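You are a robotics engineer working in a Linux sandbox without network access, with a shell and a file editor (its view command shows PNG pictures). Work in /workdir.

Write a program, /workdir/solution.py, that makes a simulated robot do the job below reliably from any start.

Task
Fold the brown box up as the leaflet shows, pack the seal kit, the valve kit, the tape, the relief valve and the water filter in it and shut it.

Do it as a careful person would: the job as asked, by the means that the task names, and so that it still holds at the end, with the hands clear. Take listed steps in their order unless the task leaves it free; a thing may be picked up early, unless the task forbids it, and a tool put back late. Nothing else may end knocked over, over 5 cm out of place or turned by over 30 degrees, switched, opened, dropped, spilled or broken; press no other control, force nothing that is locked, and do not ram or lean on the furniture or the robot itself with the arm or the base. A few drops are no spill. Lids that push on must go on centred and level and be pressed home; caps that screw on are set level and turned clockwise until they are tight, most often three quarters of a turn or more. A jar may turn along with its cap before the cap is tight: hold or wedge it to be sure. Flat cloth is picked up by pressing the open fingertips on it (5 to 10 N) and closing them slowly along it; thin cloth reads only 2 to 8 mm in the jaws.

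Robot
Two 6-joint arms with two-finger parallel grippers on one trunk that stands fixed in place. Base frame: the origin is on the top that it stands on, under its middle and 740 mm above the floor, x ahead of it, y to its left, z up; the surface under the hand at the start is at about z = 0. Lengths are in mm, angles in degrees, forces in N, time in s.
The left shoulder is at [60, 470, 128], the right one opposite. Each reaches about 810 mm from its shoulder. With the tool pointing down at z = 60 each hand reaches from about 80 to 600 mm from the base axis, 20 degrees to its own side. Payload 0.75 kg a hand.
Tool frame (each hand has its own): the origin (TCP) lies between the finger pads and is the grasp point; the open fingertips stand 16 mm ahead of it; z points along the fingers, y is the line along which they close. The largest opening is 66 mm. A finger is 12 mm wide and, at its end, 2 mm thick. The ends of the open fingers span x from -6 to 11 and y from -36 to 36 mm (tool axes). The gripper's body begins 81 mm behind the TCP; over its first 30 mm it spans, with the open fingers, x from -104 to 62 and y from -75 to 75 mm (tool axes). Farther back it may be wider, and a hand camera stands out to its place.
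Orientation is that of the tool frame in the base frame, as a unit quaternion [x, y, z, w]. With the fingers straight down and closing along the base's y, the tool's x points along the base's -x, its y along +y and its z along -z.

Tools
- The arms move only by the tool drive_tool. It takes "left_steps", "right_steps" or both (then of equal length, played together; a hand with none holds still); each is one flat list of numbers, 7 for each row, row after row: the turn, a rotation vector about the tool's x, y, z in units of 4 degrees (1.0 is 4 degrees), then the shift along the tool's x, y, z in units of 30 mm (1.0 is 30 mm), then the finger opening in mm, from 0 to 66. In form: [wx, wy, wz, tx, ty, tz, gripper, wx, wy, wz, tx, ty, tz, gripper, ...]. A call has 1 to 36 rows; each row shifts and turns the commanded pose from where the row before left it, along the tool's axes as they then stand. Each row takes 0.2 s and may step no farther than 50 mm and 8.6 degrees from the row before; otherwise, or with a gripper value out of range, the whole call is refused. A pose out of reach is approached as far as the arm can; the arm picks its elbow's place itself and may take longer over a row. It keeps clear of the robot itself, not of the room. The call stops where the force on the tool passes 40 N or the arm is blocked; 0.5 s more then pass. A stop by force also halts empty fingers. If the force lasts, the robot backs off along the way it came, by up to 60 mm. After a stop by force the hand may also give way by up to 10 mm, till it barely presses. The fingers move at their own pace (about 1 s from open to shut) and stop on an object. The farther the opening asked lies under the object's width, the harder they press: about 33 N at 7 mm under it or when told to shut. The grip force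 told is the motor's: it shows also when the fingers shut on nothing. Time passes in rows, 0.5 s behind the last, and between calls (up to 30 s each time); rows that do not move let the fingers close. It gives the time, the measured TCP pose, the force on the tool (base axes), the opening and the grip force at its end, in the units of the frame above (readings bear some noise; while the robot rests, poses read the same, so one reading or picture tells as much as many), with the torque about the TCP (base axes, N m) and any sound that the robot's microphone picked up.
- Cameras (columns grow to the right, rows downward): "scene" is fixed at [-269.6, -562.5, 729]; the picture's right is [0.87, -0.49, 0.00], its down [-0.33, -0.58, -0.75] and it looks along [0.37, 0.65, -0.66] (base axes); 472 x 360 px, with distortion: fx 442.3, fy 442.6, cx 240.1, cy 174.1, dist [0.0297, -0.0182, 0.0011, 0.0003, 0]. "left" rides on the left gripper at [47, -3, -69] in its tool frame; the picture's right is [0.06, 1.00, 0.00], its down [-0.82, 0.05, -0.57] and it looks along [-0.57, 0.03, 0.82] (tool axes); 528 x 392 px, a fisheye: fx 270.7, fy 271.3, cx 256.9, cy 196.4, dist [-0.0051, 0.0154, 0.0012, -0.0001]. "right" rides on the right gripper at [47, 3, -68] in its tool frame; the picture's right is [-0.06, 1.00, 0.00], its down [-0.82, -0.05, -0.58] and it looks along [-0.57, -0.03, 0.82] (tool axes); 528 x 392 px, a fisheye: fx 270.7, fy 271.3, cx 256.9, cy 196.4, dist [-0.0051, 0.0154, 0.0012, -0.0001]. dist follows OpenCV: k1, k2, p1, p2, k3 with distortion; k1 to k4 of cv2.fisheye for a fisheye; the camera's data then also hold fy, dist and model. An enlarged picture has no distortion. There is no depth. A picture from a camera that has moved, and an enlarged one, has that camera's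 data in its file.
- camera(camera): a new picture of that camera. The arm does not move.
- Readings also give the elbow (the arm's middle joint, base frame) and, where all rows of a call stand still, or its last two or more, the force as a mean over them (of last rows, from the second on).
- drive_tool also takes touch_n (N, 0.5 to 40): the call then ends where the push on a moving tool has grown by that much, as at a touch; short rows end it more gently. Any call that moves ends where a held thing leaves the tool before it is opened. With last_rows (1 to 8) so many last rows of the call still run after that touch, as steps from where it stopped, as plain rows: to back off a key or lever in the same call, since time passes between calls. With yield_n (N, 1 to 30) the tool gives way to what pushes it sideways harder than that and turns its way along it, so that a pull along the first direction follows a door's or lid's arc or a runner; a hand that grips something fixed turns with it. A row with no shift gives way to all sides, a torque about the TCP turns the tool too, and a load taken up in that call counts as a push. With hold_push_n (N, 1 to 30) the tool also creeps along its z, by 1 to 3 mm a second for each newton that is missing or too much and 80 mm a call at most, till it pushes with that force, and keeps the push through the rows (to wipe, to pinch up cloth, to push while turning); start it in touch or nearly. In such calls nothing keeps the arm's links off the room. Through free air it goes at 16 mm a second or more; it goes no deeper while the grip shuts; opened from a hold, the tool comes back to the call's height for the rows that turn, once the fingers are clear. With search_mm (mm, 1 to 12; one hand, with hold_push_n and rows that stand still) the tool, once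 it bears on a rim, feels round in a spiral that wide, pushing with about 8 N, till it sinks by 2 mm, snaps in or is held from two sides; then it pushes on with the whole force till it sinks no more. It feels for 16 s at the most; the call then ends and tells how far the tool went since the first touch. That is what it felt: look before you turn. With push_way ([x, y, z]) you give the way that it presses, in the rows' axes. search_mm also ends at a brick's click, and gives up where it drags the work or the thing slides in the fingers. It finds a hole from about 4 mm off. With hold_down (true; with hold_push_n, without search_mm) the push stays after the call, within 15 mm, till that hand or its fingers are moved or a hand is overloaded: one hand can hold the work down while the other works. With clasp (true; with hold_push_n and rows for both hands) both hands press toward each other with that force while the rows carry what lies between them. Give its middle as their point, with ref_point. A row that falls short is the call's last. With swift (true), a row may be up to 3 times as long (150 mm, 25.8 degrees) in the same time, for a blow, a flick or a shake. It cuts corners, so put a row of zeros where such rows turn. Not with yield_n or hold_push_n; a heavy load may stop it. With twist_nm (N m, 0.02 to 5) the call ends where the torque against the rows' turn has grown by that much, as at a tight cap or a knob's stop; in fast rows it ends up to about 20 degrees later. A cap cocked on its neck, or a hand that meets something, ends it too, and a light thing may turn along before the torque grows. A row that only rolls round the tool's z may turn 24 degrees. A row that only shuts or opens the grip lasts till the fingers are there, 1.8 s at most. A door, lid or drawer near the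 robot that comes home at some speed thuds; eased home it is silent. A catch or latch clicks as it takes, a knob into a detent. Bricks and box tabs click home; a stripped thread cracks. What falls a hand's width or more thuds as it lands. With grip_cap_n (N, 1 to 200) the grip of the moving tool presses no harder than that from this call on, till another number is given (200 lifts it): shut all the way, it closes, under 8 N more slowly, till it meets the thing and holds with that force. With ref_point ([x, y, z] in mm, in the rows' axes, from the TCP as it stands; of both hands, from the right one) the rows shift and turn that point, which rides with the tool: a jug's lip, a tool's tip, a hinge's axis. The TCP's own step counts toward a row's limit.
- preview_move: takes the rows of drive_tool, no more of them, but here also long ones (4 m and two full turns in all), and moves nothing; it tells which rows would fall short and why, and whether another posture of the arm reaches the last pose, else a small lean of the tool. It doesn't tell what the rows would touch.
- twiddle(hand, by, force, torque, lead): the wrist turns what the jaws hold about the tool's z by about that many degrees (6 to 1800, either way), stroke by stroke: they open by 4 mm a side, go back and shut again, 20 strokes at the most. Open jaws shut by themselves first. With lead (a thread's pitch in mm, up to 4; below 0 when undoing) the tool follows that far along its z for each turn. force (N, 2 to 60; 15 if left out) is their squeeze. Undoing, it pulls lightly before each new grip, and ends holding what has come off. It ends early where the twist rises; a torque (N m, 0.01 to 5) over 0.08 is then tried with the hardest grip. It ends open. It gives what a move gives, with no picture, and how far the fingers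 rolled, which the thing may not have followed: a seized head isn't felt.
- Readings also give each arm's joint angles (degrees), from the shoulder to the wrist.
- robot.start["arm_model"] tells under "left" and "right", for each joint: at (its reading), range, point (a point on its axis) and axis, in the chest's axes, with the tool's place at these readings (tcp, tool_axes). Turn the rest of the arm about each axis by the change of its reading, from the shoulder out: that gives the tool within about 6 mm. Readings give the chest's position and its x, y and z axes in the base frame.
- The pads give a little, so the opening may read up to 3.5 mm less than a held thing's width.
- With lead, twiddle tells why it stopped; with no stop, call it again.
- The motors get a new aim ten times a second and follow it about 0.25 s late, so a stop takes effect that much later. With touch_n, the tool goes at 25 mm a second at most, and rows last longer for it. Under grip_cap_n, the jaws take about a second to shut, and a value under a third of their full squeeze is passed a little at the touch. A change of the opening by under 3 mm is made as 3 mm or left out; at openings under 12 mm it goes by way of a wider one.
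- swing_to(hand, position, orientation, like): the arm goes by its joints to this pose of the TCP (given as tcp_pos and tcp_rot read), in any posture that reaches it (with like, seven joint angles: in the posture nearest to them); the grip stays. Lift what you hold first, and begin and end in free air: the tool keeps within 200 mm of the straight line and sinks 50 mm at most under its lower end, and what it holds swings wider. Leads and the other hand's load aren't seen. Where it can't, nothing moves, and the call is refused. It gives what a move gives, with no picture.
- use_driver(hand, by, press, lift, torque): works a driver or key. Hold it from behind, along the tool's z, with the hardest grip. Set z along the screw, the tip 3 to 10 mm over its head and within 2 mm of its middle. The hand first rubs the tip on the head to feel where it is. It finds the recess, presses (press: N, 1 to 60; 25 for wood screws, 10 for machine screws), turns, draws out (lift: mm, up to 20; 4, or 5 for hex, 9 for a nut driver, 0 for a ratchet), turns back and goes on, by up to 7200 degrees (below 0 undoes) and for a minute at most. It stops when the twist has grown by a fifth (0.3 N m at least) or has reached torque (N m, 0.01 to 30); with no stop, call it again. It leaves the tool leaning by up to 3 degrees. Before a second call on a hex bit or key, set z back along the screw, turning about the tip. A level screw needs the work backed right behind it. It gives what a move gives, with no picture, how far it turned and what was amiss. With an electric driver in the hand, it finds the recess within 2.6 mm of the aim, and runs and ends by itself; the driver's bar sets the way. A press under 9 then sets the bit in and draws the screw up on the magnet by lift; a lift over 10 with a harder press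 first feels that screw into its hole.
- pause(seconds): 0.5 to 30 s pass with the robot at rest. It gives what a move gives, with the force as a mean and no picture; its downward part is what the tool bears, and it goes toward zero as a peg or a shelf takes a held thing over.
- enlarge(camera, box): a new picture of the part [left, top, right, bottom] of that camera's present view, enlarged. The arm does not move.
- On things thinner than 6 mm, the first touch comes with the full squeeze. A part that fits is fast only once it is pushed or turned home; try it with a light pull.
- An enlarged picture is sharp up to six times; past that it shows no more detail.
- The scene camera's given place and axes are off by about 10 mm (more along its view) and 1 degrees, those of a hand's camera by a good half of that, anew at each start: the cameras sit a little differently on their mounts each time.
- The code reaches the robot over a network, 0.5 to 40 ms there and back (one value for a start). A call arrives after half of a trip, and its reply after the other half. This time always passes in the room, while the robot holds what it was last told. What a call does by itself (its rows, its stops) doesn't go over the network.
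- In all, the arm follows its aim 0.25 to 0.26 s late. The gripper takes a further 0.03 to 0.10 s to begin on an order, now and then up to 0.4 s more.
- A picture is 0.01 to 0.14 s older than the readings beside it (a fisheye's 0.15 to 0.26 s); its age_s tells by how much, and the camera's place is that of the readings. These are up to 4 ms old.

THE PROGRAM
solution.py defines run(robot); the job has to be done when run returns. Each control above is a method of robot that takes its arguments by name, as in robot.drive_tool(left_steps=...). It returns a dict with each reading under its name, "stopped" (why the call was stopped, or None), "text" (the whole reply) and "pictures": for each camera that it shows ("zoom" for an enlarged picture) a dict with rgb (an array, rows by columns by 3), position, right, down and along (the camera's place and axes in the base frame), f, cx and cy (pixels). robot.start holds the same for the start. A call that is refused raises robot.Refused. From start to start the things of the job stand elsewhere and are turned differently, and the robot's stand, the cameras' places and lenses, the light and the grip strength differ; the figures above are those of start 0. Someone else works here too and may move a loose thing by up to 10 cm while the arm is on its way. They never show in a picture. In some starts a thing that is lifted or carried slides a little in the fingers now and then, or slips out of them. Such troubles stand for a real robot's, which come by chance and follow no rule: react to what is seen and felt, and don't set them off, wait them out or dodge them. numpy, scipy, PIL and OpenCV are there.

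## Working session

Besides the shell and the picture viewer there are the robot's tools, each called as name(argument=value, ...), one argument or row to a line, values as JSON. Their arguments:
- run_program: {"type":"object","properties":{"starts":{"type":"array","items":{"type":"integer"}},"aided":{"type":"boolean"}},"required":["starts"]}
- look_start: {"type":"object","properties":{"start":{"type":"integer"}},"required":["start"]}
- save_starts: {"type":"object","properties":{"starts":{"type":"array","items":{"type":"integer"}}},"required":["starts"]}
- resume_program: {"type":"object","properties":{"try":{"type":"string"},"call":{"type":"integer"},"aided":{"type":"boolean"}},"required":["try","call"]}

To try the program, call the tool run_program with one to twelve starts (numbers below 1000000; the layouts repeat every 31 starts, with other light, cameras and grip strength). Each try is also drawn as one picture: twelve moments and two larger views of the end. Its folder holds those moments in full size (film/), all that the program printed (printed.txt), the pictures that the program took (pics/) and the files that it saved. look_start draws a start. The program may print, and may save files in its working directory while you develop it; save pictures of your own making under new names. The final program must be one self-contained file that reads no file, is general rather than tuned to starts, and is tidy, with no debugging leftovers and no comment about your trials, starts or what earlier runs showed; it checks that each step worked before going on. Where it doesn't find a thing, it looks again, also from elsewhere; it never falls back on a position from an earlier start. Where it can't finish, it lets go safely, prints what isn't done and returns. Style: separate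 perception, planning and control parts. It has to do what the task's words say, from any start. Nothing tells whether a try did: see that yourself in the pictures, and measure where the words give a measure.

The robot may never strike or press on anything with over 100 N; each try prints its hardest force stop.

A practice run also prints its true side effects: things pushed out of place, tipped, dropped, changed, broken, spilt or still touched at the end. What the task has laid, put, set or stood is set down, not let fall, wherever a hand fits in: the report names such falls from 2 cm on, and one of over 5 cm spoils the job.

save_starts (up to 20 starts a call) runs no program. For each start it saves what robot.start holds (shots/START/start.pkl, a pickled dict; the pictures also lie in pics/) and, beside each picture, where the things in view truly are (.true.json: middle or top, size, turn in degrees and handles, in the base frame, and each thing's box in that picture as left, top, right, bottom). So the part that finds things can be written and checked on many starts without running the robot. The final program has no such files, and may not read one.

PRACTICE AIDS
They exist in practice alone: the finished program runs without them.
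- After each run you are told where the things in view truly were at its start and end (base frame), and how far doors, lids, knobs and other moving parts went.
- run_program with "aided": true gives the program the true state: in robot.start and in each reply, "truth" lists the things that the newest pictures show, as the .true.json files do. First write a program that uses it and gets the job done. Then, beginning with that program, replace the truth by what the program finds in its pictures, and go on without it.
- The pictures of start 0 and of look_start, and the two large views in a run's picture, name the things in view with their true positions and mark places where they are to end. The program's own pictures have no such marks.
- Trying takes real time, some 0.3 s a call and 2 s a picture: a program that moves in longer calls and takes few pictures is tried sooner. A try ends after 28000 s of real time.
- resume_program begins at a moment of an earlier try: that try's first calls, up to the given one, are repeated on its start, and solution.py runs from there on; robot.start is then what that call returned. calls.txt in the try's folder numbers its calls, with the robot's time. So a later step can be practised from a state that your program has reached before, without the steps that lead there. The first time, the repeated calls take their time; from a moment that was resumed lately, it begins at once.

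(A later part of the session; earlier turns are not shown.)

```bash
cd /workdir && cat src/e_planning.py
```

```text
# ======================================================================================
# Planning
# ======================================================================================

AMPLE = 18.0        # more free space than this round an arm counts for nothing
RANDOM = np.random.default_rng(0)


@dataclass(frozen=True)
class Aim:
    """The tool's point `contact` is to be at `point`, pushing with `force`; gap None keeps the grip.

    `box` is how the box stands by then, where the hand changes that.
    """
    point: np.ndarray
    tool: np.ndarray
    gap: float = None
    force: np.ndarray = field(default_factory=ZERO.copy)
    contact: np.ndarray = field(default_factory=TIP.copy)
    speed: float = None
    box: Box = None

    @property
    def tcp(self):
        return self.point - self.tool @ self.contact

    def moved(self, shift, **changes):
        """The same aim shifted, and without force or speed of its own unless they are given."""
        return replace(self, **{"point": self.point + shift, "force": ZERO, "speed": None, **changes})

    def backed(self, by, **changes):
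        """The same aim drawn back along the fingers."""
        return self.moved(-by * self.tool[:, 2], **changes)


@dataclass(frozen=True)
class Outline:
    """Balls that cover an arm as it truly stands, and as it is commanded, which is what the robot's own guard goes by."""
    true: np.ndarray
    asked: np.ndarray
    radii: np.ndarray

    def __getitem__(self, postures):
        return Outline(self.true[postures], self.asked[postures], self.radii)

    def apart(self, other):
        """For each of its postures, the free space between this arm and another."""
        gaps = [(cdist(own.reshape(-1, 3), theirs) - other.radii).min(1).reshape(own.shape[:-1])
                for own, theirs in ((self.true, other.true), (self.asked, other.asked))]
        return (np.minimum(*gaps) - self.radii).min(-1) - 5


def posture(roll, lean=0.0, toward=0.0):
    """The downward tool, rolled about the vertical, its fingers then leant toward a bearing."""
    return turn(turn(Z, toward) @ -Y, lean) @ turn(Z, roll) @ DOWN


def segment_distance(points, start, end):
    share = np.clip((points - start) @ (end - start) / ((end - start) ** 2).sum(), 0, 1)
    return np.linalg.norm(points - start - share[..., None] * (end - start), axis=-1)


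def mast_distance(points):
    return np.minimum(segment_distance(points, vec(0, 0, 60), vec(-170, 0, 700)) - 36,
                      np.maximum(np.hypot(points[..., 0], points[..., 1]) - 48, points[..., 2] - 55))


@dataclass
class Room:
    """What stands on the table, as far as it is known."""
    shoulders: list
    box: Box
    leaflet: Placed = None
    board: Placed = None
    doubt: float = 0.0      # how far leaflet and board may be from where they are taken to be

    def distance(self, points):
        """Distance from everything that must not be touched: camera mast, leaflet and spares."""
        return np.minimum(self.things_distance(points), mast_distance(points))

    def holds(self, place):
        """Whether a place lies within the walls of the box."""
        return (np.abs(self.box.local(place.at(0, 0, 0))[:2]) < (95, 72)).all()

    def level(self, place):
        """The height of what a thing at this place lies on."""
        on_board = (np.abs(self.board.local(place.at(0, 0, 0))) < BOARD).all()
        return CARD if self.holds(place) else BOARD[2] * on_board

    def things_distance(self, points):
        nearest = np.full(points.shape[:-1], 1e3)
        if self.leaflet:
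            local = self.leaflet.local(points)
            face = (local - vec(0, -LEAFLET[1], 0)) @ unit(vec(0, -LEAFLET[2], LEAFLET[1] + LEAFLET_TOP))
            nearest = np.minimum(nearest, np.maximum(block_distance(local, LEAFLET * vec(-1, -1, 0), LEAFLET), face))
        for size in (BOARD, LOAD) if self.board else ():
            nearest = np.minimum(nearest, block_distance(self.board.local(points), size * vec(-1, -1, 0), size))
        return nearest - self.doubt

    def plinth_distance(self, points):
        """Distance from the arms' own turrets and base plates."""
        nearest = np.full(points.shape[:-1], 1e3)
        for shoulder in self.shoulders:
            local = points - shoulder * vec(1, 1, 0)
            nearest = np.minimum.reduce([
                nearest, segment_distance(local, ZERO, shoulder * Z) - 66, np.linalg.norm(points - shoulder, axis=-1) - 86,
                np.maximum(np.hypot(local[..., 0], local[..., 1]) - 108, local[..., 2] - 20),
                block_distance(local, vec(-200, -55, 0), vec(0, 55, 65))])
        return nearest


class Planner:
    """Finds postures and ways for one arm among the things on the table and the other arm."""

    def __init__(self, arm, room, other=None):
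        self.arm, self.room, self.other = arm, room, other

    def clearance(self, q, gap):
        """Free space round the arm for each row of joint angles."""
        return self.free_space(self.arm.outline_at(np.atleast_2d(q), gap), self.room.box)

    def free_space(self, outline, box, spared=None):
        """With `spared`, the fingers are at work: they may touch the table and all panels but those."""
        centres, fingers = outline.true, 2 * len(FINGER_BALLS)
        free = np.minimum(centres[..., 2], box.distance(centres))
        if spared is not None:
            free[:, :fingers] = box.distance(centres[:, :fingers], spared) + 8
        free = np.minimum.reduce([free, self.room.distance(centres), mast_distance(outline.asked) - 5])
        free[:, :-LINK_BALLS] = np.minimum(free, self.room.plinth_distance(centres))[:, :-LINK_BALLS]
        return np.minimum((free - outline.radii).min(1), outline.apart(self.other) if self.other else np.inf)

    def ease(self, q):
        """For each row of joint angles, a penalty for awkward joints, in mm of free space."""
        room = self.arm.kinematics.room(q)
        awkward = np.maximum(12 - room, 0) + np.maximum(30 - q[:, 4], 0) + np.maximum(50 - q[:, 2], 0)
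        return np.where((room < 2) | (q[:, 4] < 12) | (q[:, 2] < 31), -100.0, -0.2 * awkward - 0.01 * np.abs(q[:, 3]))

    def assess(self, motions, boxes, spared=()):
        """For motions of equally many aims: their merits, and the outlines that the arm sweeps."""
        count = len(motions[0])
        q = self.arm.joints_for([aim for motion in motions for aim in motion])
        merits = self.ease(q).reshape(-1, count).min(1)
        q = q.reshape(-1, count, 6)
        merits -= 100 * (np.abs(np.diff(q, axis=1)).max((1, 2), initial=0) > 120)
        merits -= 0.01 * np.abs(q[:, 0] - self.arm.q).sum(1)
        free, swept = np.full(len(motions), AMPLE), []
        for k, aim in enumerate(motions[0]):
            swept.append(self.arm.outline_at(q[:, k], self.arm.gap if aim.gap is None else aim.gap, aim.force))
            for box in [aim.box] if aim.box else boxes:
                free = np.minimum(free, self.free_space(swept[-1], box, spared))
        return merits + free, Outline(*(np.hstack([getattr(outline, part) for outline in swept])
                                        for part in ("true", "asked", "radii")))

    def route(self, goal, gap):
        """Joint angles to pass through on a free way to the goal, or None."""
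        start = self.arm.q
        if self.clearance(goal, gap)[0] < -3:
            return None
        needed = min(25.0, self.clearance([start, goal], gap).min() - 2)
        ways = [[start, goal]]
        lifts = (0, 40, 90, 160, 240)
        for before, after in itertools.product(lifts, lifts):
            ways.append([start, self.raised(start, before), self.raised(goal, after), goal])
        for _ in range(150):
            between = np.array([self.raised(start, RANDOM.uniform(0, 120)), self.raised((start + goal) / 2, 120),
                                self.raised(goal, RANDOM.uniform(0, 120))])
            between += RANDOM.normal(size=(3, 6)) * np.outer((0.2, 1, 0.2), (20, 25, 25, 15, 25, 30))
            ways.append([start, *between, goal])
        ways.sort(key=lambda way: np.linalg.norm(np.diff(way, axis=0) * vec(1, 1, 1, .3, .4, .2), axis=1).sum())
        best, most = None, -np.inf
        for way in ways:
            q = np.vstack([np.linspace(a, b, 2 + int(np.abs((b - a) * vec(1, 1, 1, .5, .5, .3)).max() / 2.5))
                           for a, b in zip(way, way[1:])])
            if self.arm.kinematics.room(q).min() < min(0, self.arm.kinematics.room(start)):
                continue
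            if self.clearance(q[::5], gap).min() > most and self.clearance(q, gap).min() > most:
                best, most = way, self.clearance(q, gap).min()
                if most >= needed:
                    break
        return best if most >= min(needed, 4) else None

    def raised(self, q, height):
        """The same wrist angles with the wrist so much higher."""
        tcp, tool = self.arm.kinematics.forward(q)
        higher = self.arm.kinematics.inverse(tcp + height * Z, tool, q)
        if self.arm.kinematics.room(higher) > 2 and higher[4] > 12:
            return higher
        return q - vec(0, height / 10, 0, 0, 0, 0)

    def lookouts(self, targets, distances, count):
        """Free postures from which the hand's camera sees one of the targets."""
        place, axes = self.arm.mount
        gaze = axes @ unit(vec(0, -0.3, 1))     # above the fingers, which fill the picture's foot
        aims = []
        for _ in range(count):
            target = targets[RANDOM.integers(len(targets))]
            away = target - self.arm.kinematics.shoulder
            bearing = atan2(away[1], away[0])
            tool = posture(bearing + RANDOM.uniform(-110, 110), RANDOM.uniform(0, 50),
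                           bearing + RANDOM.uniform(-130, 130))
            aims.append(Aim(target, tool, contact=place + RANDOM.uniform(*distances) * gaze))
        q = self.arm.joints_for(aims)
        steep = np.array([(aim.tool @ gaze)[2] < -0.6 for aim in aims])
        x, y, _ = np.transpose([aim.tcp for aim in aims])
        behind_mast = (x < 30) & (y * np.sign(self.arm.kinematics.shoulder[1]) < 90)
        q = q[steep & ~behind_mast & (self.arm.kinematics.room(q) > 10) & (q[:, 4] > 22) & (np.abs(q[:, 3]) < 70)]
        if not len(q) or self.clearance(q, OPEN).max() <= 35:
            raise Trouble(f"the {self.arm.hand} hand has nowhere to look from")
        return q[self.clearance(q, OPEN) > 35]


def spread_out(postures, count):
    """So many of the postures as unlike each other as can be, in the order of their roll."""
    scaled = postures * vec(2, 2, 2, 1.5, 1.5, 0.5)
    chosen = [np.linalg.norm(scaled - scaled.mean(0), axis=1).argmin()]
    while len(chosen) < min(count, len(postures)):
        chosen.append(cdist(scaled, scaled[chosen]).min(1).argmax())
    return sorted(postures[chosen], key=lambda q: q[5])


def best_pair(first, second):
    """Merit and indices of the best motions of two arms that keep clear of each other."""
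    (merits, outlines), (other_merits, other_outlines) = first, second
    others = np.argsort(-other_merits)[:300]
    best = -np.inf, 0, 0
    for index in np.argsort(-merits)[:12]:
        apart = np.minimum(other_outlines[others].apart(outlines[index]), AMPLE)
        parts = np.array([np.full(len(others), merits[index]), other_merits[others], apart])
        total = parts.min(0) + 0.3 * (parts.mean(0) - parts.min(0))
        best = max(best, (total.max(), index, others[total.argmax()]))
    note("pair", round(best[0], 1), round(merits[best[1]], 1), round(other_merits[best[2]], 1))
    return best


def facing(fingers, closing):
    """The tool whose fingers point one way and close along another."""
    return np.column_stack([np.cross(closing, fingers), closing, fingers])


def across(box, panel, lean, side):
    """The tool that closes across a panel's crease, its fingers leaning toward the box's middle."""
    outward = box.axes @ vec(*PANELS[panel].outward, 0)
    return facing(-Z * cos(lean) - outward * sin(lean), side * (outward * cos(lean) - Z * sin(lean)))


def pressing_aims(box, spots, shoulder):
    """Ways to press the base down with both open fingertips at one of the spots."""
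    aims = []
    for spot, lean, aside, roll in itertools.product(spots, (10, 22, 34), range(-75, 76, 25), (0, 180)):
        point = box.point("base", spot) + 4.75 * sin(lean) * Z
        toward = atan2(*(point - shoulder)[1::-1]) + aside
        aims.append(Aim(point, posture(toward + roll, lean, toward), OPEN))
    return aims


def lever(crease, spot):
    return (spot - PANELS[crease].spot(0, 0)) @ vec(*PANELS[crease].outward, 0)


def free_edge(panel):
    return PANELS[panel].spot(PANELS[panel].width(0), 0)


def lifting_aims(box, crease, panel, side, angle, squeeze, leans, gap=0.0):
    """A finger is set on the table at a panel's edge, pressed against it and taken up with it.

    The back of the shut fingers has the best hold on an edge that lies flat; an open finger scoops up a raised one.
    """
    edge, rise = free_edge(panel), angle - box.angles[crease]
    start, outward = box.point(panel, edge), box.axes @ vec(*PANELS[panel].outward, 0)
    beside, slope = (gap / 2, 0.1) if gap else (-2.5, -0.25)
    contact = TIP + side * beside * Y + start[2] / cos(leans[0] + 6) * vec(0, slope * side, -1)
    down = Aim(start, across(box, panel, leans[0], side), gap, -8 * Z - squeeze[0] * outward, contact, 10)
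    aims = [down.moved((7 + start[2] * sin(leans[0] + 6)) * outward, force=-10 * Z, speed=15), down]
    for bend in np.linspace(0, rise, 9)[1:]:
        bent = box.folded({crease: box.angles[crease] + bend})
        out, inner = bent.directions(panel)
        force = (min(1, bend / 20) * 0.8 * PANELS[crease].moment / lever(crease, edge) * inner
                 - np.interp(bend, (5, rise), squeeze) * out)
        aims.append(replace(down, point=bent.point(panel, edge), force=force, speed=15 + 2 * start[2],
                            tool=across(box, panel, np.interp(bend, (0, 25), leans), side)))
    return aims


def pushing_aim(box, panel, along, side, lean, gap, force, overlap=14):
    """The back of a finger behind a panel's free edge."""
    out, inner = box.directions(panel)
    edge, tool = box.point(panel, PANELS[panel].spot(PANELS[panel].width(along), along)), across(box, panel, lean, side)
    back = -tool[:, 2] * cos(22) - side * tool[:, 1] * sin(22)
    up = back if back @ inner > 0 else out
    overlap = min(overlap, (edge[2] - 1) / max(up[2], 0.01))
    return Aim(edge - overlap * up, tool, gap, force, TIP - (gap / 2 + 1.3) * side * Y, box=box)


def folding_aims(box, panel, along, side, angle):
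    """Shut fingers take a panel from where it stands round to the angle."""
    start, push, aims = box.angles[panel], PANELS[panel].moment / (PANELS[panel].width(along) - 10), []
    for now in np.linspace(start, angle, 10):
        bent = box.folded({panel: now})
        out, inner = bent.directions(panel)
        force = push * ((min(1, (now - start) / 25) + max(0, now - 135) / 16) * inner - max(0, 1.6 - now / 50) * out)
        aims.append(pushing_aim(bent, panel, along, side, min(22, 11 + now / 6), 0.0, force))
    return aims


def rolling_aims(box, side):
    """One finger pushes the front wall up and takes the inner wall over and down; the other closes in behind."""
    aims = []
    for share in np.linspace(0, 1, 6):
        bent = box.folded({"front": box.angles["front"] * (1 - share) + 86 * share})
        aims.append(pushing_aim(bent, "inner", 0, side, 14, min(OPEN, 20 + 80 * share), 2 * share * bent.directions("inner")[1]))
    for bend in range(155, int(max(14, min(box.angles["rim"] + box.angles["inner"], 120))), -10)[::-1]:
        rim = min(max(bend / 2, bend - 13), 96)
        bent = box.folded({"front": 88, "rim": rim, "inner": bend - rim})
        gap = min(OPEN, box.local(bent.point("inner", PANELS["inner"].spot(42, 0)))[1] + 92 + (155 - bend) / 3)
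        force = (np.interp(bend, (15, 75, 115, 155), (3, 6, 9, 7)) * bent.directions("inner")[1]
                 + np.interp(bend, (75, 115, 155), (-3, 0, -4)) * Z)
        aims.append(pushing_aim(bent, "inner", 0, side, 14 - bend / 13, gap, force, min(14, 20 - bend / 13)))
    return aims


def latching_aim(box, side, lean):
    """The fingers squeeze the double wall. As they lean further, they lift its tabs across the base."""
    return Aim(box.at(0, -75, 14), across(box, "front", lean, side), 0.0)


def pinching_aims(box, panel, spots, inward, leans=(0, -15, 15, -30, 30)):
    """Ways to take a panel between the fingertips at one of the spots, coming in along `inward`."""
    rotation = box.frames[panel][0]
    return [Aim(box.point(panel, spot + CARD / 2 * Z), rotation @ facing(turn(Z, lean) @ inward, side * Z), 26.0)
            for spot, lean, side in itertools.product(spots, leans, (1, -1))]


def carried(aim, box, there, panel="base"):
    """The aim of a hand that holds a panel, once the box has got there."""
    (rotation, shift), (new_rotation, new_shift) = box.frames[panel], there.frames[panel]
    change = new_rotation @ rotation.T
    return Aim(change @ (aim.point - shift) + new_shift, change @ aim.tool, contact=aim.contact, box=there)


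def passing(box, angles, count):
    """So many stages of the box on its way to these angles, from how it stands on."""
    return [box.folded({name: box.angles[name] + share * (angle - box.angles[name]) for name, angle in angles.items()})
            for share in np.linspace(0, 1, count)]


def creasing_aims(box, wing, side, lean):
    """The fingers come down beside a raised wing, sweep it inward astride the lid and squeeze it flat."""
    out = PANELS[wing].outward[0]
    tool = box.frames["lid"][0] @ facing(turn(Z, -lean * out) @ -Y, side * Z)
    aims = [Aim(box.point("lid", vec(out * x, 255, z)), tool, gap, -push * out * box.axes @ X, speed=20 if push else 60)
            for x, z, gap, push in ((143, 7, 44, 0), (125, 7, 44, 0), (92, 8, 44, 4), (90, 7, 22, 3), (89, 3, 0, 2))]
    return [aims[0].backed(32)] + aims


def drawing_aims(box, along, index, bend):
    """The flap of the rocked box is pinched, bent up a little, and drawn round the back crease as the box comes level.

    The pull keeps the lid's own crease straight until the back wall stands. A little bend is then put into it,
    which leaves the lid steep enough for the hand to get at its wings.
    """
    start = box.folded({"flap": bend})
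    grip = pinching_aims(start, "flap", [vec(along, 312, 0)], -Y, (0, -20, 20, -40, 40))[index]
    stages = passing(start, {"back": 88, "lid": max(box.angles["lid"], 12), "flap": -8}, 10)
    stages += passing(stages[-1], {"back": 90, "lid": 29, "flap": -18}, 3)[1:]
    aims = [carried(grip, start, there.tipped(-box.tip * level, "front"), "flap")
            for there, level in zip(stages[1:], (0, 0.1, 0.2, 0.4, 0.6, 0.8, 1, 1, 1, 1, 1))]
    return [replace(grip, gap=OPEN)] + [replace(aim, force=pull * aim.box.directions("lid")[0])
                                        for aim, pull in zip(aims, [4] * 9 + [1, 0])]


def lowering_aims(boxes, side, lean, tilt):
    """One finger pushes the lid over from behind. The other comes down behind the back wall and keeps the box there."""
    aims = []
    for box in boxes:
        slope = box.lid_slope
        reach = np.interp(slope, (90, 130, 146, 154, 165, 180), (131, 62, 57, 62, 58, 56))
        force = np.interp(slope, (55, 100), (0, 250)) / reach * box.directions("lid")[1]
        aim = pushing_aim(box, "lid", 0, side, np.interp(slope, (50, 100, 135), (lean, 24, 35)),
                          np.interp(slope, (90, 125), (0, OPEN)), force, 153 - reach)
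        aims.append(replace(aim, tool=turn(aim.tool[:, 1], side * tilt) @ aim.tool))
    return aims


def tucking_aims(boxes, tool):
    """The tip of the shut fingers on the flap's outer face."""
    return [Aim(np.maximum(box.point("flap", vec(0, 316, -2)), (-np.inf, -np.inf, 64)), tool, 50.0, box=box,
                force=(box.angles["flap"] - boxes[0].angles["flap"]) / 9 * box.directions("flap")[1]) for box in boxes]


def taking_aim(place, z, side, gap, shoulder):
    """The hand across a thing's length, its fingertips just off the surface at height z.

    Close to its own shoulder the hand leans away from it.
    """
    away = (place.at(0, 0, 0) - shoulder) * vec(1, 1, 0)
    lean = np.clip((184 - np.linalg.norm(away)) / 1.6, 0, 14)
    tool = turn(np.cross(Z, unit(away)), lean) @ facing(-Z, side * place.axes @ Y)
    return Aim(place.at(0, 0, z + max(4.0, 1 + abs(tool[2, 1]) * gap / 2)), tool, gap)


def footprint(name, place, fingers=0.0):
    """Points over a spare, and so far out to both sides of its middle."""
    length, width, _ = SPARES[name].size
    spots = [(x * length, y * width) for x in np.linspace(-0.5, 0.5, 5) for y in np.linspace(-0.5, 0.5, 4)]
    return np.array([place.at(x, y, 0) for x, y in spots + [(0, side * (width / 2 + fingers)) for side in (1, -1)]])


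def wall_room(name, place):
    """How far a spare at this place of the box's frame is out of the way of walls, wings and flap."""
    return -block_distance(footprint(name, place), vec(-89, -66, -99), vec(89, 75, 99)).max()


def free_berth(name, packed):
    """The spare's own berth, or the nearest free place if another one has come to lie there."""
    def merit(place):
        points = footprint(name, place, 7)
        free = [block_distance(there.local(points), -vec(*SPARES[other].size) / 2, vec(*SPARES[other].size) / 2).min()
                for other, there in packed.items()]
        return min(3, wall_room(name, place), *free) - 0.02 * place.off(own)

    own = SPARES[name].berth
    if merit(own) > 0:
        return own
    return max((Placed(*place) for place in itertools.product(range(-60, 61, 6), range(-40, 49, 6), (0, 90))), key=merit)


def sliding_room(room, box, places, rising):
    """Free space round the box for each row of x, y and yaw.

    Flat card slides under the robot's feet: only the `rising` panels have to be clear of those.
    """
    points = box.local(EDGES.place(box)[0][::4])
    high = np.isin(np.array(list(PANELS))[EDGES.panel[::4]], rising)
    points = np.einsum("nij,pj->npi", turn(Z, places[:, 2]), points) + (places * vec(1, 1, 0))[:, None]
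    return np.minimum.reduce([room.things_distance(points).min(1) + 4, room.distance(points[:, high]).min(1),
                              room.plinth_distance(points[:, high]).min(1), np.full(len(places), 14)])


def berth(room, wish, rising):
    """A place near the wished one where the box is clear of things."""
    place = vec(wish.x, wish.y, wish.yaw)
    best = place
    for step, count in ((vec(5, 5, 2), 7), (vec(1.5, 1.5, 0.5), 3)):
        places = best + step * np.array(list(itertools.product(range(-count, count + 1), repeat=3)))
        free = sliding_room(room, wish, places, rising)
        best = places[(free - 0.15 * np.linalg.norm((places - place) * vec(1, 1, 3), axis=1)).argmax()]
    note("berth", best, round(sliding_room(room, wish, best[None], rising)[0]))
    return replace(wish, x=best[0], y=best[1], yaw=best[2])


def slewed(box, spot, by):
    """The flat blank once a fingertip on a spot has drawn it round its middle by that angle, which shifts it too."""
    turned = replace(box, yaw=box.yaw + by)
    arm = turn(Z, box.yaw + by / 2) @ (spot - BLANK_MIDDLE)
    shift = np.radians(by) * BLANK_SPREAD ** 2 * np.cross(Z, arm) / (arm @ arm)
    return turned.moved(box.at(*BLANK_MIDDLE) + shift - turned.at(*BLANK_MIDDLE))


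def flat_berth(room, wish, side):
    """A place near the wished one where the flat blank is clear of things and a hand fits in beside its side."""
    def merit(box):
        return min(0, room.things_distance(EDGES.place(box)[0]).min() - 16,
                   room.things_distance(box.point("base", PANELS[side].ring)).min() - 56) - 0.2 * box.off(wish)

    return max((wish.moved(vec(x, y, 0)) for x in range(-48, 13, 4) for y in range(-30, 31, 6)), key=merit)


def sliding_way(room, goal, rising):
    """The places to slide the box through on the freest way to the goal."""
    start, end = (vec(box.x, box.y, box.yaw) for box in (room.box, goal))
    middles = start + (end - start) * np.array(list(itertools.product((0.5, 0, 1, 1.5), (0.5, 0.1, 0.9), (0.5, 0, 1, 1.5))))
    free = [sliding_room(room, goal, np.r_[np.linspace(start, middle, 8), np.linspace(middle, end, 8)], rising).min()
            for middle in middles]
    middle = middles[np.argmax(np.round(free))]
    note("way", middle, round(max(free)))
    return [replace(goal, x=middle[0], y=middle[1], yaw=middle[2]), goal]
```

```bash
cd /workdir && cat src/f_control.py src/g_cell.py
```

```text
# ======================================================================================
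# Control
# ======================================================================================

class Link:
    """The calls to the robot, and its latest readings."""

    def __init__(self, robot):
        self.robot = robot
        self.readings = robot.start
        self.arms = []

    def call(self, name, **arguments):
        try:
            reply = getattr(self.robot, name)(**arguments)
        except self.robot.Refused as refusal:
            raise Trouble(f"{name} was refused: {refusal}") from refusal
        if "left_tcp_pos" in reply:
            self.readings = reply
        return reply


class Arm:
    """Moves one hand to true poses, allowing for the errors, sag and friction of its soft joints."""

    WEIGHTS = vec(22.7, 14.2, 9.4, -1.7)                # N, to go with Kinematics.weight_levers
    SAG = vec(0, 0.14, 0.11, 0.3, 0.3, 0)               # degrees for each N m of weight
    GIVE = vec(0.7, 0.125, 0.135, 0.4, 0.8, 3.0)        # degrees for each N m of push
    LAG = vec(0.28, 0.38, 0.55, 0.18, 0.15, 0.35)       # degrees that friction holds a joint back
    LOADED_LAG = vec(0, 0.035, 0, 0, 0, 0)              # the same for each N m of weight
    WAIST_TORQUE = 8.3                                  # N m; with much more the robot takes the arm to be blocked

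    def __init__(self, link, hand):
        self.link, self.hand = link, hand
        link.arms.append(self)
        start = link.readings
        self.kinematics = Kinematics(start["arm_model"][hand], vec(*start["chest position"]))
        self.errors = ArmErrors()
        tcp, tool = self.read_pose()
        camera = View(hand, start["pictures"][hand])
        self.mount = (camera.position - tcp) @ tool, tool.T @ camera.axes
        self.gap, self.load = OPEN, None
        self.restart()

    def restart(self, tool=None):
        """Takes the arm as it stands. A stop leaves the robot commanding about that place, and the same `tool`."""
        self.q = self.joints()
        self.aim = self.pose()
        self.lead, self.bias = np.zeros(6), np.zeros(6)
        tcp, standing = self.command(self.q, ZERO, TIP)
        self.commanded = tcp, standing if tool is None else tool
        self.in_step = False

    def read(self, name):
        return self.link.readings[f"{self.hand}_{name}"]

    def read_pose(self):
        return vec(*self.read("tcp_pos")), Rotation.from_quat(self.read("tcp_rot")).as_matrix()

    def read_joints(self):
        rounded = np.array(self.read("joint angles"))[Kinematics.REAL_JOINTS] * self.kinematics.signs
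        return self.kinematics.inverse(*self.read_pose(), rounded)

    def joints(self):
        return self.read_joints() + self.errors.joints

    def aim_of(self, q, contact=TIP):
        tcp, tool = self.kinematics.forward(q)
        return Aim(tcp + self.errors.base + tool @ contact, tool, contact=contact)

    def pose(self, contact=TIP):
        """Where the hand truly is."""
        return self.aim_of(self.joints(), contact)

    def miss(self):
        """From the last aim to where its point truly is."""
        return self.pose(self.aim.contact).point - self.aim.point

    def joints_for(self, aims, near=None):
        return self.kinematics.inverse(np.array([aim.tcp for aim in aims]) - self.errors.base,
                                       np.array([aim.tool for aim in aims]), near)

    def asked(self, q, force, contact):
        """The joint angles to ask for so that the joints, but for friction, come to rest at q and push with the force."""
        weight = self.kinematics.weight_levers(q) @ self.WEIGHTS
        return q - self.errors.joints - self.SAG * weight + self.GIVE * self.kinematics.torques(q, contact, force)

    def command(self, q, force, contact):
        """The pose to ask for, with friction and trim allowed for as well."""
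        lag = self.LAG + self.LOADED_LAG * np.abs(self.kinematics.weight_levers(q) @ self.WEIGHTS)
        return self.kinematics.forward(self.asked(q, force, contact) - self.bias + self.lead * lag)

    def strength(self, aim):
        """How many times the aim's force the arm can push with."""
        waist = self.kinematics.torques(self.joints_for([aim])[0], aim.contact, aim.force)[0]
        return self.WAIST_TORQUE / max(abs(waist), 0.01)

    def outline_at(self, q, gap, force=ZERO):
        true, radii = arm_balls(self.kinematics, q, gap, self.load)
        asked, _ = arm_balls(self.kinematics, self.asked(q, force, TIP), gap, self.load)
        return Outline(true + self.errors.base, asked, radii)

    def outline(self):
        return self.outline_at(self.joints(), self.read("finger_gap"), self.aim.force)

    def advance(self, q, aim):
        """Takes one small step as commanded; gives its shift and turn in the tool's former axes."""
        self.lead = np.clip(self.lead + (q - self.q) / 0.08, -1, 1)
        self.q, self.aim = q, aim
        self.gap = self.gap if aim.gap is None else aim.gap
        (tcp, tool), self.commanded = self.commanded, self.command(q, aim.force, aim.contact)
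        return (self.commanded[0] - tcp) @ tool, to_rotvec(tool.T @ self.commanded[1])

    def step_counts(self, aims, speed):
        """How many rows it takes from aim to aim at so many mm a second."""
        counts = []
        for last, aim in zip([self.aim] + aims, aims):
            pace = aim.speed or speed
            counts.append(1 + int(max(np.linalg.norm(aim.point - last.tcp - last.tool @ aim.contact) / (0.2 * pace),
                                      np.linalg.norm(to_rotvec(last.tool.T @ aim.tool)) / min(7.0, 0.3 * pace),
                                      np.linalg.norm(aim.force - last.force) / 6)))
        return counts

    def steps_along(self, aims, speed=60.0, counts=None):
        """Steps that run straight from aim to aim."""
        steps = []
        for last, aim, count in zip([self.aim] + aims, aims, counts or self.step_counts(aims, speed)):
            start, twist = last.tcp + last.tool @ aim.contact, to_rotvec(last.tool.T @ aim.tool)
            for share in np.arange(1, count + 1) / count:
                steps.append(replace(aim, point=start + share * (aim.point - start),
                                     tool=last.tool @ from_rotvec(share * twist),
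                                     force=last.force + share * (aim.force - last.force)))
        joints = self.joints_for(steps, self.q)
        if self.kinematics.room(joints).min() < min(0, self.kinematics.room(self.q)) - 1:
            raise Trouble(f"the {self.hand} arm does not reach")
        return list(zip(joints, steps))

    def steps_through(self, way, gap=None):
        """Steps that run through a list of joint angles, easing in and out."""
        way = np.array(way)
        change = np.abs(np.diff(way, axis=0))
        length = np.r_[0, np.cumsum(np.linalg.norm(change / vec(4.5, 5, 7, 8, 9, 8), axis=1) + 1e-6)]
        pace = np.ones(int(length[-1]) + 3)
        pace[[0, -2, -1]] = 0.5, 0.6, 0.25
        along = np.cumsum(pace) / pace.sum() * length[-1]
        joints = np.array([np.interp(along, length, way[:, k]) for k in range(6)]).T
        return [(q, replace(self.aim_of(q), gap=gap)) for q in joints]

    def follow(self, aims, speed=60.0, rest=0, **options):
        return play({self: self.steps_along(aims, speed)}, rest, **options)

    def shift(self, by, speed=60.0, rest=0, **changes):
        return self.follow([self.aim.moved(by, **changes)], speed, rest)

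    def grip(self, gap, **options):
        """Moves the fingers only; gives the opening that they come to."""
        play({self: [(self.q, replace(self.aim, gap=gap))]}, **options)
        return self.read("finger_gap")

    def trim(self):
        """In free air: takes what the joints are still off by into all further commands."""
        off = self.joints() - self.q
        self.bias = np.clip(self.bias + 0.8 * off, -1.5, 1.5)
        self.q = self.joints()

    def swing(self, q):
        """Goes there by the robot's own joint move, after which its command is known exactly."""
        self.lead, self.bias = np.sign(q - self.joints()), np.zeros(6)
        tcp, tool = self.command(q, ZERO, TIP)
        like = np.insert(q * self.kinematics.signs, 2, 0)
        reply = self.link.call("swing_to", hand=self.hand, position=tcp.tolist(), like=like.tolist(),
                               orientation=Rotation.from_matrix(tool).as_quat().tolist())
        self.q, self.aim, self.commanded, self.in_step = q, self.aim_of(q), (tcp, tool), True
        if reply["stopped"]:
            self.restart()
            raise Trouble(reply["stopped"])


def play(steps, rest=0, leeway=12.0, **options):
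    """Runs steps for one arm or for both together, then so many still rows; gives the replies' text.

    Card that comes free of the fingers stops both arms, and so does a row that falls short. The steps then
    go on, unless a load was lost or rows have fallen short by more than the leeway in all.
    """
    link, count = next(iter(steps)).link, max(map(len, steps.values())) + rest
    steps = {arm: own + own[-1:] * (count - len(own)) for arm, own in steps.items()}
    rows, step_of_row, states = {arm: [] for arm in steps}, [], []
    for index in range(count):
        moves = {arm: arm.advance(*own[index]) for arm, own in steps.items()}
        parts = 1 + int(max(max(np.linalg.norm(shift) / 48, np.linalg.norm(twist) / 8.4)
                            for shift, twist in moves.values()))
        step_of_row += [index] * parts
        states.append([(arm.q, arm.aim, arm.lead, arm.gap, arm.commanded) for arm in link.arms])
        for arm, (shift, twist) in moves.items():
            rows[arm] += [[*(twist / parts / 4), *(shift / parts / 30 @ from_rotvec(twist * k / parts)), arm.gap]
                          for k in range(parts)]
    text = ""
    for first in range(0, len(step_of_row), 36):
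        batch = {f"{arm.hand}_steps": np.ravel(own[first:first + 36]).tolist() for arm, own in rows.items()}
        reply = link.call("drive_tool", **batch, **options)
        text, stopped = text + reply["text"], reply["stopped"]
        if not stopped and "out of reach" not in reply["text"]:
            continue
        row = re.search(r"(?:stopped in|the arm can:) rows? (\d+)", reply["text"])
        index = step_of_row[:first + (int(row.group(1)) if row else 36)][-1]
        for arm, state in zip(link.arms, states[index]):
            arm.q, arm.aim, arm.lead, arm.gap, arm.commanded = state
            arm.in_step = False
        if stopped:
            left = {arm: steps[arm][index:] if arm in steps else [(arm.q, arm.aim)] for arm in link.arms}
            for arm in link.arms:
                arm.restart(arm.commanded[1])
            if "left the tool" not in stopped:
                raise Trouble(stopped)
            if any(arm.load for arm in steps):
                raise Trouble("a thing has slipped from the fingers")
        else:
            left = {arm: own[index + 1:] for arm, own in steps.items() if index + 1 < count}
            short = re.search(r"short by ([\d.]+) mm and ([\d.]+)", reply["text"])
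            leeway -= max(1.0, sum(map(float, short.groups()))) if short else 7
            if leeway < 0:
                raise Trouble("a move fell short")
        return text + (play(left, leeway=leeway) if left else "")
    return text


def together(ways, speed=60.0):
    """Takes both hands through equally many aims, so that they reach each pair at the same time."""
    counts = np.max([arm.step_counts(aims, speed) for arm, aims in ways.items()], 0).tolist()
    return play({arm: arm.steps_along(aims, counts=counts) for arm, aims in ways.items()})


MIDDLE = (120.0, 0.0, 0.0)      # of the part of the table that the hands reach


class Cell:
    """Both arms, the cameras and what is known of the table."""

    def __init__(self, robot):
        self.link = Link(robot)
        self.arms = {hand: Arm(self.link, hand) for hand in ("left", "right")}
        self.back, self.front = self.arms.values()      # the arms at the box's lid and at its front wall
        self.room = Room([arm.kinematics.shoulder for arm in self.arms.values()], Box(*MIDDLE))
        self.gains = dict.fromkeys(("scene", *self.arms), 1.0)
        self.scene = self.view("scene", robot.start["pictures"]["scene"])
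        self.balance([self.scene], colour_gains([self.scene]))

    @property
    def box(self):
        return self.room.box

    def other(self, arm):
        return self.arms["left" if arm.hand == "right" else "right"]

    def assess(self, arm, motions, boxes=None, spared=()):
        return Planner(arm, self.room).assess(motions, boxes or [self.box], spared)

    def choose(self, arm, styles, motion, spared=(), costs=0.0):
        """The style of a motion that suits an arm best while the other one stays where it is."""
        planner = Planner(arm, self.room, self.other(arm).outline())
        merits = np.array([planner.assess([motion(style)], [self.box], spared)[0][0] for style in styles]) - costs
        note("merit", round(max(merits), 1), styles[np.argmax(merits)])
        if merits.max() < -9:
            raise Trouble(f"the {arm.hand} hand has no room to work")
        return styles[merits.argmax()]

    def travel(self, goals):
        """Takes one arm or both through free air to their aims, by way of their rest if need be."""
        for arm, aim in goals.items():
            if aim.gap is not None and aim.gap < arm.gap - 10:
                arm.grip(aim.gap)
        if not (self.try_travel(goals)
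                or self.try_travel({arm: self.resting(arm) for arm in goals}) and self.try_travel(goals)):
            raise Trouble("an arm has no free way")
        for arm in goals:
            if not arm.in_step:
                arm.swing(arm.q)

    def try_travel(self, goals):
        """Moves the arms together if they can, else in turn; tells whether there was a way."""
        joints = {arm: arm.joints_for([aim])[0] for arm, aim in goals.items()}
        gaps = {arm: max(arm.read("finger_gap"), aim.gap or 0) for arm, aim in goals.items()}

        def steps(arm, other=None):
            way = Planner(arm, self.room, other).route(joints[arm], gaps[arm])
            return way and arm.steps_through(way, goals[arm].gap)

        for arm in goals:
            arm.bias = np.zeros(6)
        if len(goals) == 2:
            both = {arm: steps(arm) for arm in goals}
            if all(both.values()) and self.pass_freely(both, gaps):
                play(both)
                return True
        for first in goals:
            second = self.other(first)
            plan = {first: steps(first, second.outline())}
            if plan[first] and second in goals:
                plan[second] = steps(second, first.outline_at(joints[first], gaps[first]))
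            if all(plan.values()):
                for arm, own in plan.items():
                    play({arm: own})
                return True
        return False

    @staticmethod
    def pass_freely(steps, gaps):
        apart = []
        for index in range(max(map(len, steps.values()))):
            first, second = (arm.outline_at(own[min(index, len(own) - 1)][0], gaps[arm]) for arm, own in steps.items())
            apart.append(first.apart(second))
        return min(apart) > max(3, min(30, apart[0] - 2, apart[-1] - 2))

    def wait(self, seconds=0.5):
        return self.link.call("pause", seconds=seconds)["text"]

    def view(self, camera, picture=None):
        picture = picture or self.link.call("camera", camera=camera)["pictures"][camera]
        view = View(camera, picture, self.gains[camera])
        left, right = (arm.outline() for arm in self.arms.values())
        view.hands = np.r_[left.true, right.true], np.r_[left.radii, right.radii]
        return view

    def balance(self, views, gains):
        """Corrects the colours of these views and of all that their camera takes from now on."""
        self.gains[views[0].camera] *= gains
        for view in views:
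            view.rgb, view.maps = view.rgb * gains, {}

    def look(self, arm):
        """A picture by the hand's camera, with that camera's true place."""
        view = self.view(arm.hand)
        view.joints = arm.read_joints()
        view.position, view.axes = arm.errors.camera_place(arm.kinematics, view)
        return view

    def zoom(self, point, width):
        """An enlarged picture by the scene camera of so many mm round a point."""
        scene = self.scene
        half = vec(0.5, 0.38) * width * scene.focal / np.linalg.norm(point - scene.position)
        size = vec(*scene.rgb.shape[1::-1])
        middle = np.clip(scene.project(point), np.minimum(half, size / 2), np.maximum(size - half, size / 2))
        corners = np.r_[np.maximum(middle - half, 0), np.minimum(middle + half, size)]
        reply = self.link.call("enlarge", camera="scene", box=corners.astype(int).tolist())
        view = self.view("scene", reply["pictures"]["zoom"])
        view.position, view.axes = scene.position, scene.axes @ scene.told[1].T @ view.axes
        return view

    def resting(self, arm):
        """The open hand high and drawn back to its own side."""
        toward = self.box.at(0, 0, 0) - arm.kinematics.shoulder
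        return replace(arm.aim_of(vec(0.8 * atan2(toward[1], toward[0]), -28, 108, 0, 85, 0)), gap=OPEN)

    def rest(self):
        self.travel({arm: self.resting(arm) for arm in self.arms.values()})

    def let_go(self, *arms):
        """Takes the push off these hands, loosens their grip and draws them back from the work."""
        with suppress(Trouble):
            together({arm: [arm.aim.moved(ZERO, gap=None, force=force) for force in (arm.aim.force * Z, ZERO)]
                      for arm in arms})
        for arm in arms:
            with suppress(Trouble):
                arm.load = None
                arm.grip(min(OPEN, arm.read("finger_gap") + 16), grip_cap_n=200)
                if arm.aim.point[2] < 200:
                    ways = [[arm.aim.backed(by, gap=None), arm.aim.backed(by).moved((60 - by) * Z, gap=None)]
                            for by in (45, 20, 0)]
                    arm.follow(ways[self.assess(arm, ways, spared=None)[0].argmax()])

    def survey(self):
        """Looks for blank, leaflet and board in the scene picture; tells whether all are seen."""
        box, share = search_box([self.scene], Box(*MIDDLE), 300, 180)
        if share < 0.2:
            return False
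        self.room.box = fit_box([self.scene], box, {"x": 5, "y": 5, "yaw": 2}, (3,))
        self.back, self.front = sorted(self.arms.values(), key=lambda arm: -box.local(arm.kinematics.shoulder)[1])
        return self.find_furniture([self.scene])

    def find_furniture(self, views):
        """The leaflet faces the blank from its right; the board may lie anywhere."""
        beside = Placed(*self.box.at(350, -110, 0)[:2], self.box.yaw - 90)
        found = (search([(view, [LEAFLET_BORDER]) for view in views], beside, 240, 50, 20),
                 search([(view, [BOARD_BORDER]) for view in views], Placed(*MIDDLE), 380, 90, 20))
        self.room.leaflet, self.room.board = (place if share > 0.22 else None for place, share in found)
        return bool(self.room.leaflet and self.room.board)

    def view_blank(self):
        """Pictures of the flat blank from several postures of both arms."""
        postures = []
        for arm, end in ((self.back, 1), (self.front, -1)):
            targets = [self.box.at(x, end * y, 0) for x in (-110, 0, 110) for y in (-30, 60, 130)]
            postures.append(spread_out(Planner(arm, self.room).lookouts(targets, (170, 260), 900), 5))
        views = []
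        for pair in zip(*postures):
            goals = {arm: arm.aim_of(q) for arm, q in zip((self.back, self.front), pair)}
            crowded = Planner(self.back, self.room, self.front.outline_at(pair[1], OPEN)).clearance(pair[0], OPEN)[0] < 40
            for lookers in ([[arm] for arm in goals] if crowded else [goals]):
                with suppress(Trouble):
                    self.travel({arm: goals[arm] if arm in lookers else self.resting(arm) for arm in goals})
                    self.wait()
                    views += [self.look(arm) for arm in lookers]
        return views

    def calibrate(self, views):
        """Learns the errors of arms and hand cameras from the flat blank; tells whether all fits."""
        errors, sightings = {}, []
        for hand, arm in self.arms.items():
            own = [view for view in views if view.camera == hand]
            if len(own) < 3:
                return False
            self.balance(own, colour_gains(own))
            errors[hand] = ArmErrors(np.r_[np.zeros(9), camera_shift(own, arm.mount), ZERO])
            for view in own:
                view.position, view.axes = errors[hand].camera_place(arm.kinematics, view)
                edges = align_view(view, self.box)
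                if len(edges[0]) > 40:
                    sightings.append((view, edges))
            if sum(view.camera == hand for view, _ in sightings) < 3:
                return False
        errors, box, miss = fit_arm_errors({hand: arm.kinematics for hand, arm in self.arms.items()},
                                           sightings, errors, self.box)
        note("calib", [len(edges[0]) for _, edges in sightings], round(miss, 2))
        if miss > 0.6:
            return False
        self.room.box = box
        for hand, arm in self.arms.items():
            arm.errors = errors[hand]
            arm.swing(arm.q)
        return True

    def get_ready(self):
        """Finds the things on the table and calibrates all cameras; looks anew where that fails."""
        for _ in range(4):
            self.room.doubt = 25.0
            seen, before = self.survey(), self.scene
            for arm in self.arms.values():
                arm.swing(Planner(arm, self.room).raised(arm.q, 30))
            self.rest()
            views = self.view_blank() if seen else []
            self.rest()
            self.scene = self.view("scene")
            if seen and self.relocated([self.scene]).off(self.box) < 8 and self.calibrate(views):
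                self.balance([before, self.scene], card_gains(self.scene, align_view(self.scene, self.box)))
                before.position, before.axes = self.scene.position, self.scene.axes
                self.room.doubt = 0.0
                if self.find_furniture([before, self.scene]):
                    return
        raise Trouble("the blank, the leaflet and the board are not all seen")

    def relocated(self, views):
        """The box where its silhouette is, if that is plainly not where it was taken to be."""
        found, share = search_box(views, self.box, 110, 35)
        return found if share > max(0.1, 1.4 * search_box(views, self.box, 2, 1, 2)[1] + 0.03) else self.box

    def view_box(self):
        self.wait()
        return [self.look(arm) for arm in self.arms.values()] + [self.zoom(self.box.at(0, 30, 30), 560)]

    def shows(self, box):
        """Whether the cameras show this box rather than the one last known."""
        silhouettes = Silhouettes(self.view_box())
        note("shows", round(silhouettes.overlap(box), 2), round(silhouettes.overlap(self.box), 2))
        return silhouettes.overlap(box) > silhouettes.overlap(self.box)

    def measure(self, doubtful=(), loose=(), slack=5.0):
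        """Looks with all cameras where the box is. `doubtful` creases may stand at any angle."""
        views = self.view_box()
        box = self.relocated(views)
        spreads = {"x": slack, "y": slack, "yaw": slack / 2.5, **dict.fromkeys(loose, 5.0)}
        if doubtful:
            silhouettes = Silhouettes(views)
            if "lid" in doubtful:
                box = silhouettes.scan_lid(box)
                spreads.update(dict.fromkeys(("back", "lid", "flap"), 8.0))
            for name in [name for name in doubtful if name not in spreads]:
                box = silhouettes.scan(fit_box(views, box, spreads), {name: range(0, 121, 4)})
                spreads[name] = 5.0
        self.room.box = fit_box(views, box, spreads)

    def approach(self, goals, loose=()):
        """Travels to aims at the box and makes sure that it has stayed in its place meanwhile."""
        planned = self.box
        self.travel(goals)
        self.measure([], loose)
        if self.box.off(planned) > 12:
            raise Trouble("the box is not where it was")
        for arm in goals:
            arm.trim()

    def spot_spare(self, name, views, near, reach, needed=0.48):
        """The spare where these views show it, or None."""
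        place, share = search_spare(views, name, near, reach, self.room.level(near))
        if self.room.level(place) != self.room.level(near):
            place, share = search_spare(views, name, place, 20, self.room.level(place))
        note("spot", name, views[0].camera, round(place.x), round(place.y), round(place.yaw), round(float(share), 2))
        return place if share > needed else None

    def find_spare(self, name):
        board = self.room.board
        return self.spot_spare(name, [self.zoom(board.at(0, 0, 0), 560)], board, 170) or self.hunt_spare(name)

    def hunt_spare(self, name):
        """The front hand looks for a spare from above: on the board, in the box and on the table round them."""
        arm, board = self.front, self.room.board
        shoulder = arm.kinematics.shoulder
        bearing = atan2(*(board.at(0, 0, 0) - shoulder)[1::-1])
        around = [Placed(*(shoulder + 330 * turn(Z, bearing + by) @ X)[:2], 0) for by in (-40, 0, 40)]
        for near in (board, self.box, *around, self.box, board):
            with suppress(Trouble):
                postures = Planner(arm, self.room, self.back.outline()).lookouts([near.at(0, 0, 0)], (230, 290), 200)
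                self.travel({arm: replace(arm.aim_of(spread_out(postures, 1)[0]), gap=OPEN)})
                self.wait()
                if place := self.spot_spare(name, [self.look(arm)], near, 190):
                    return place
        raise Trouble(f"the {name} is nowhere to be seen")
```

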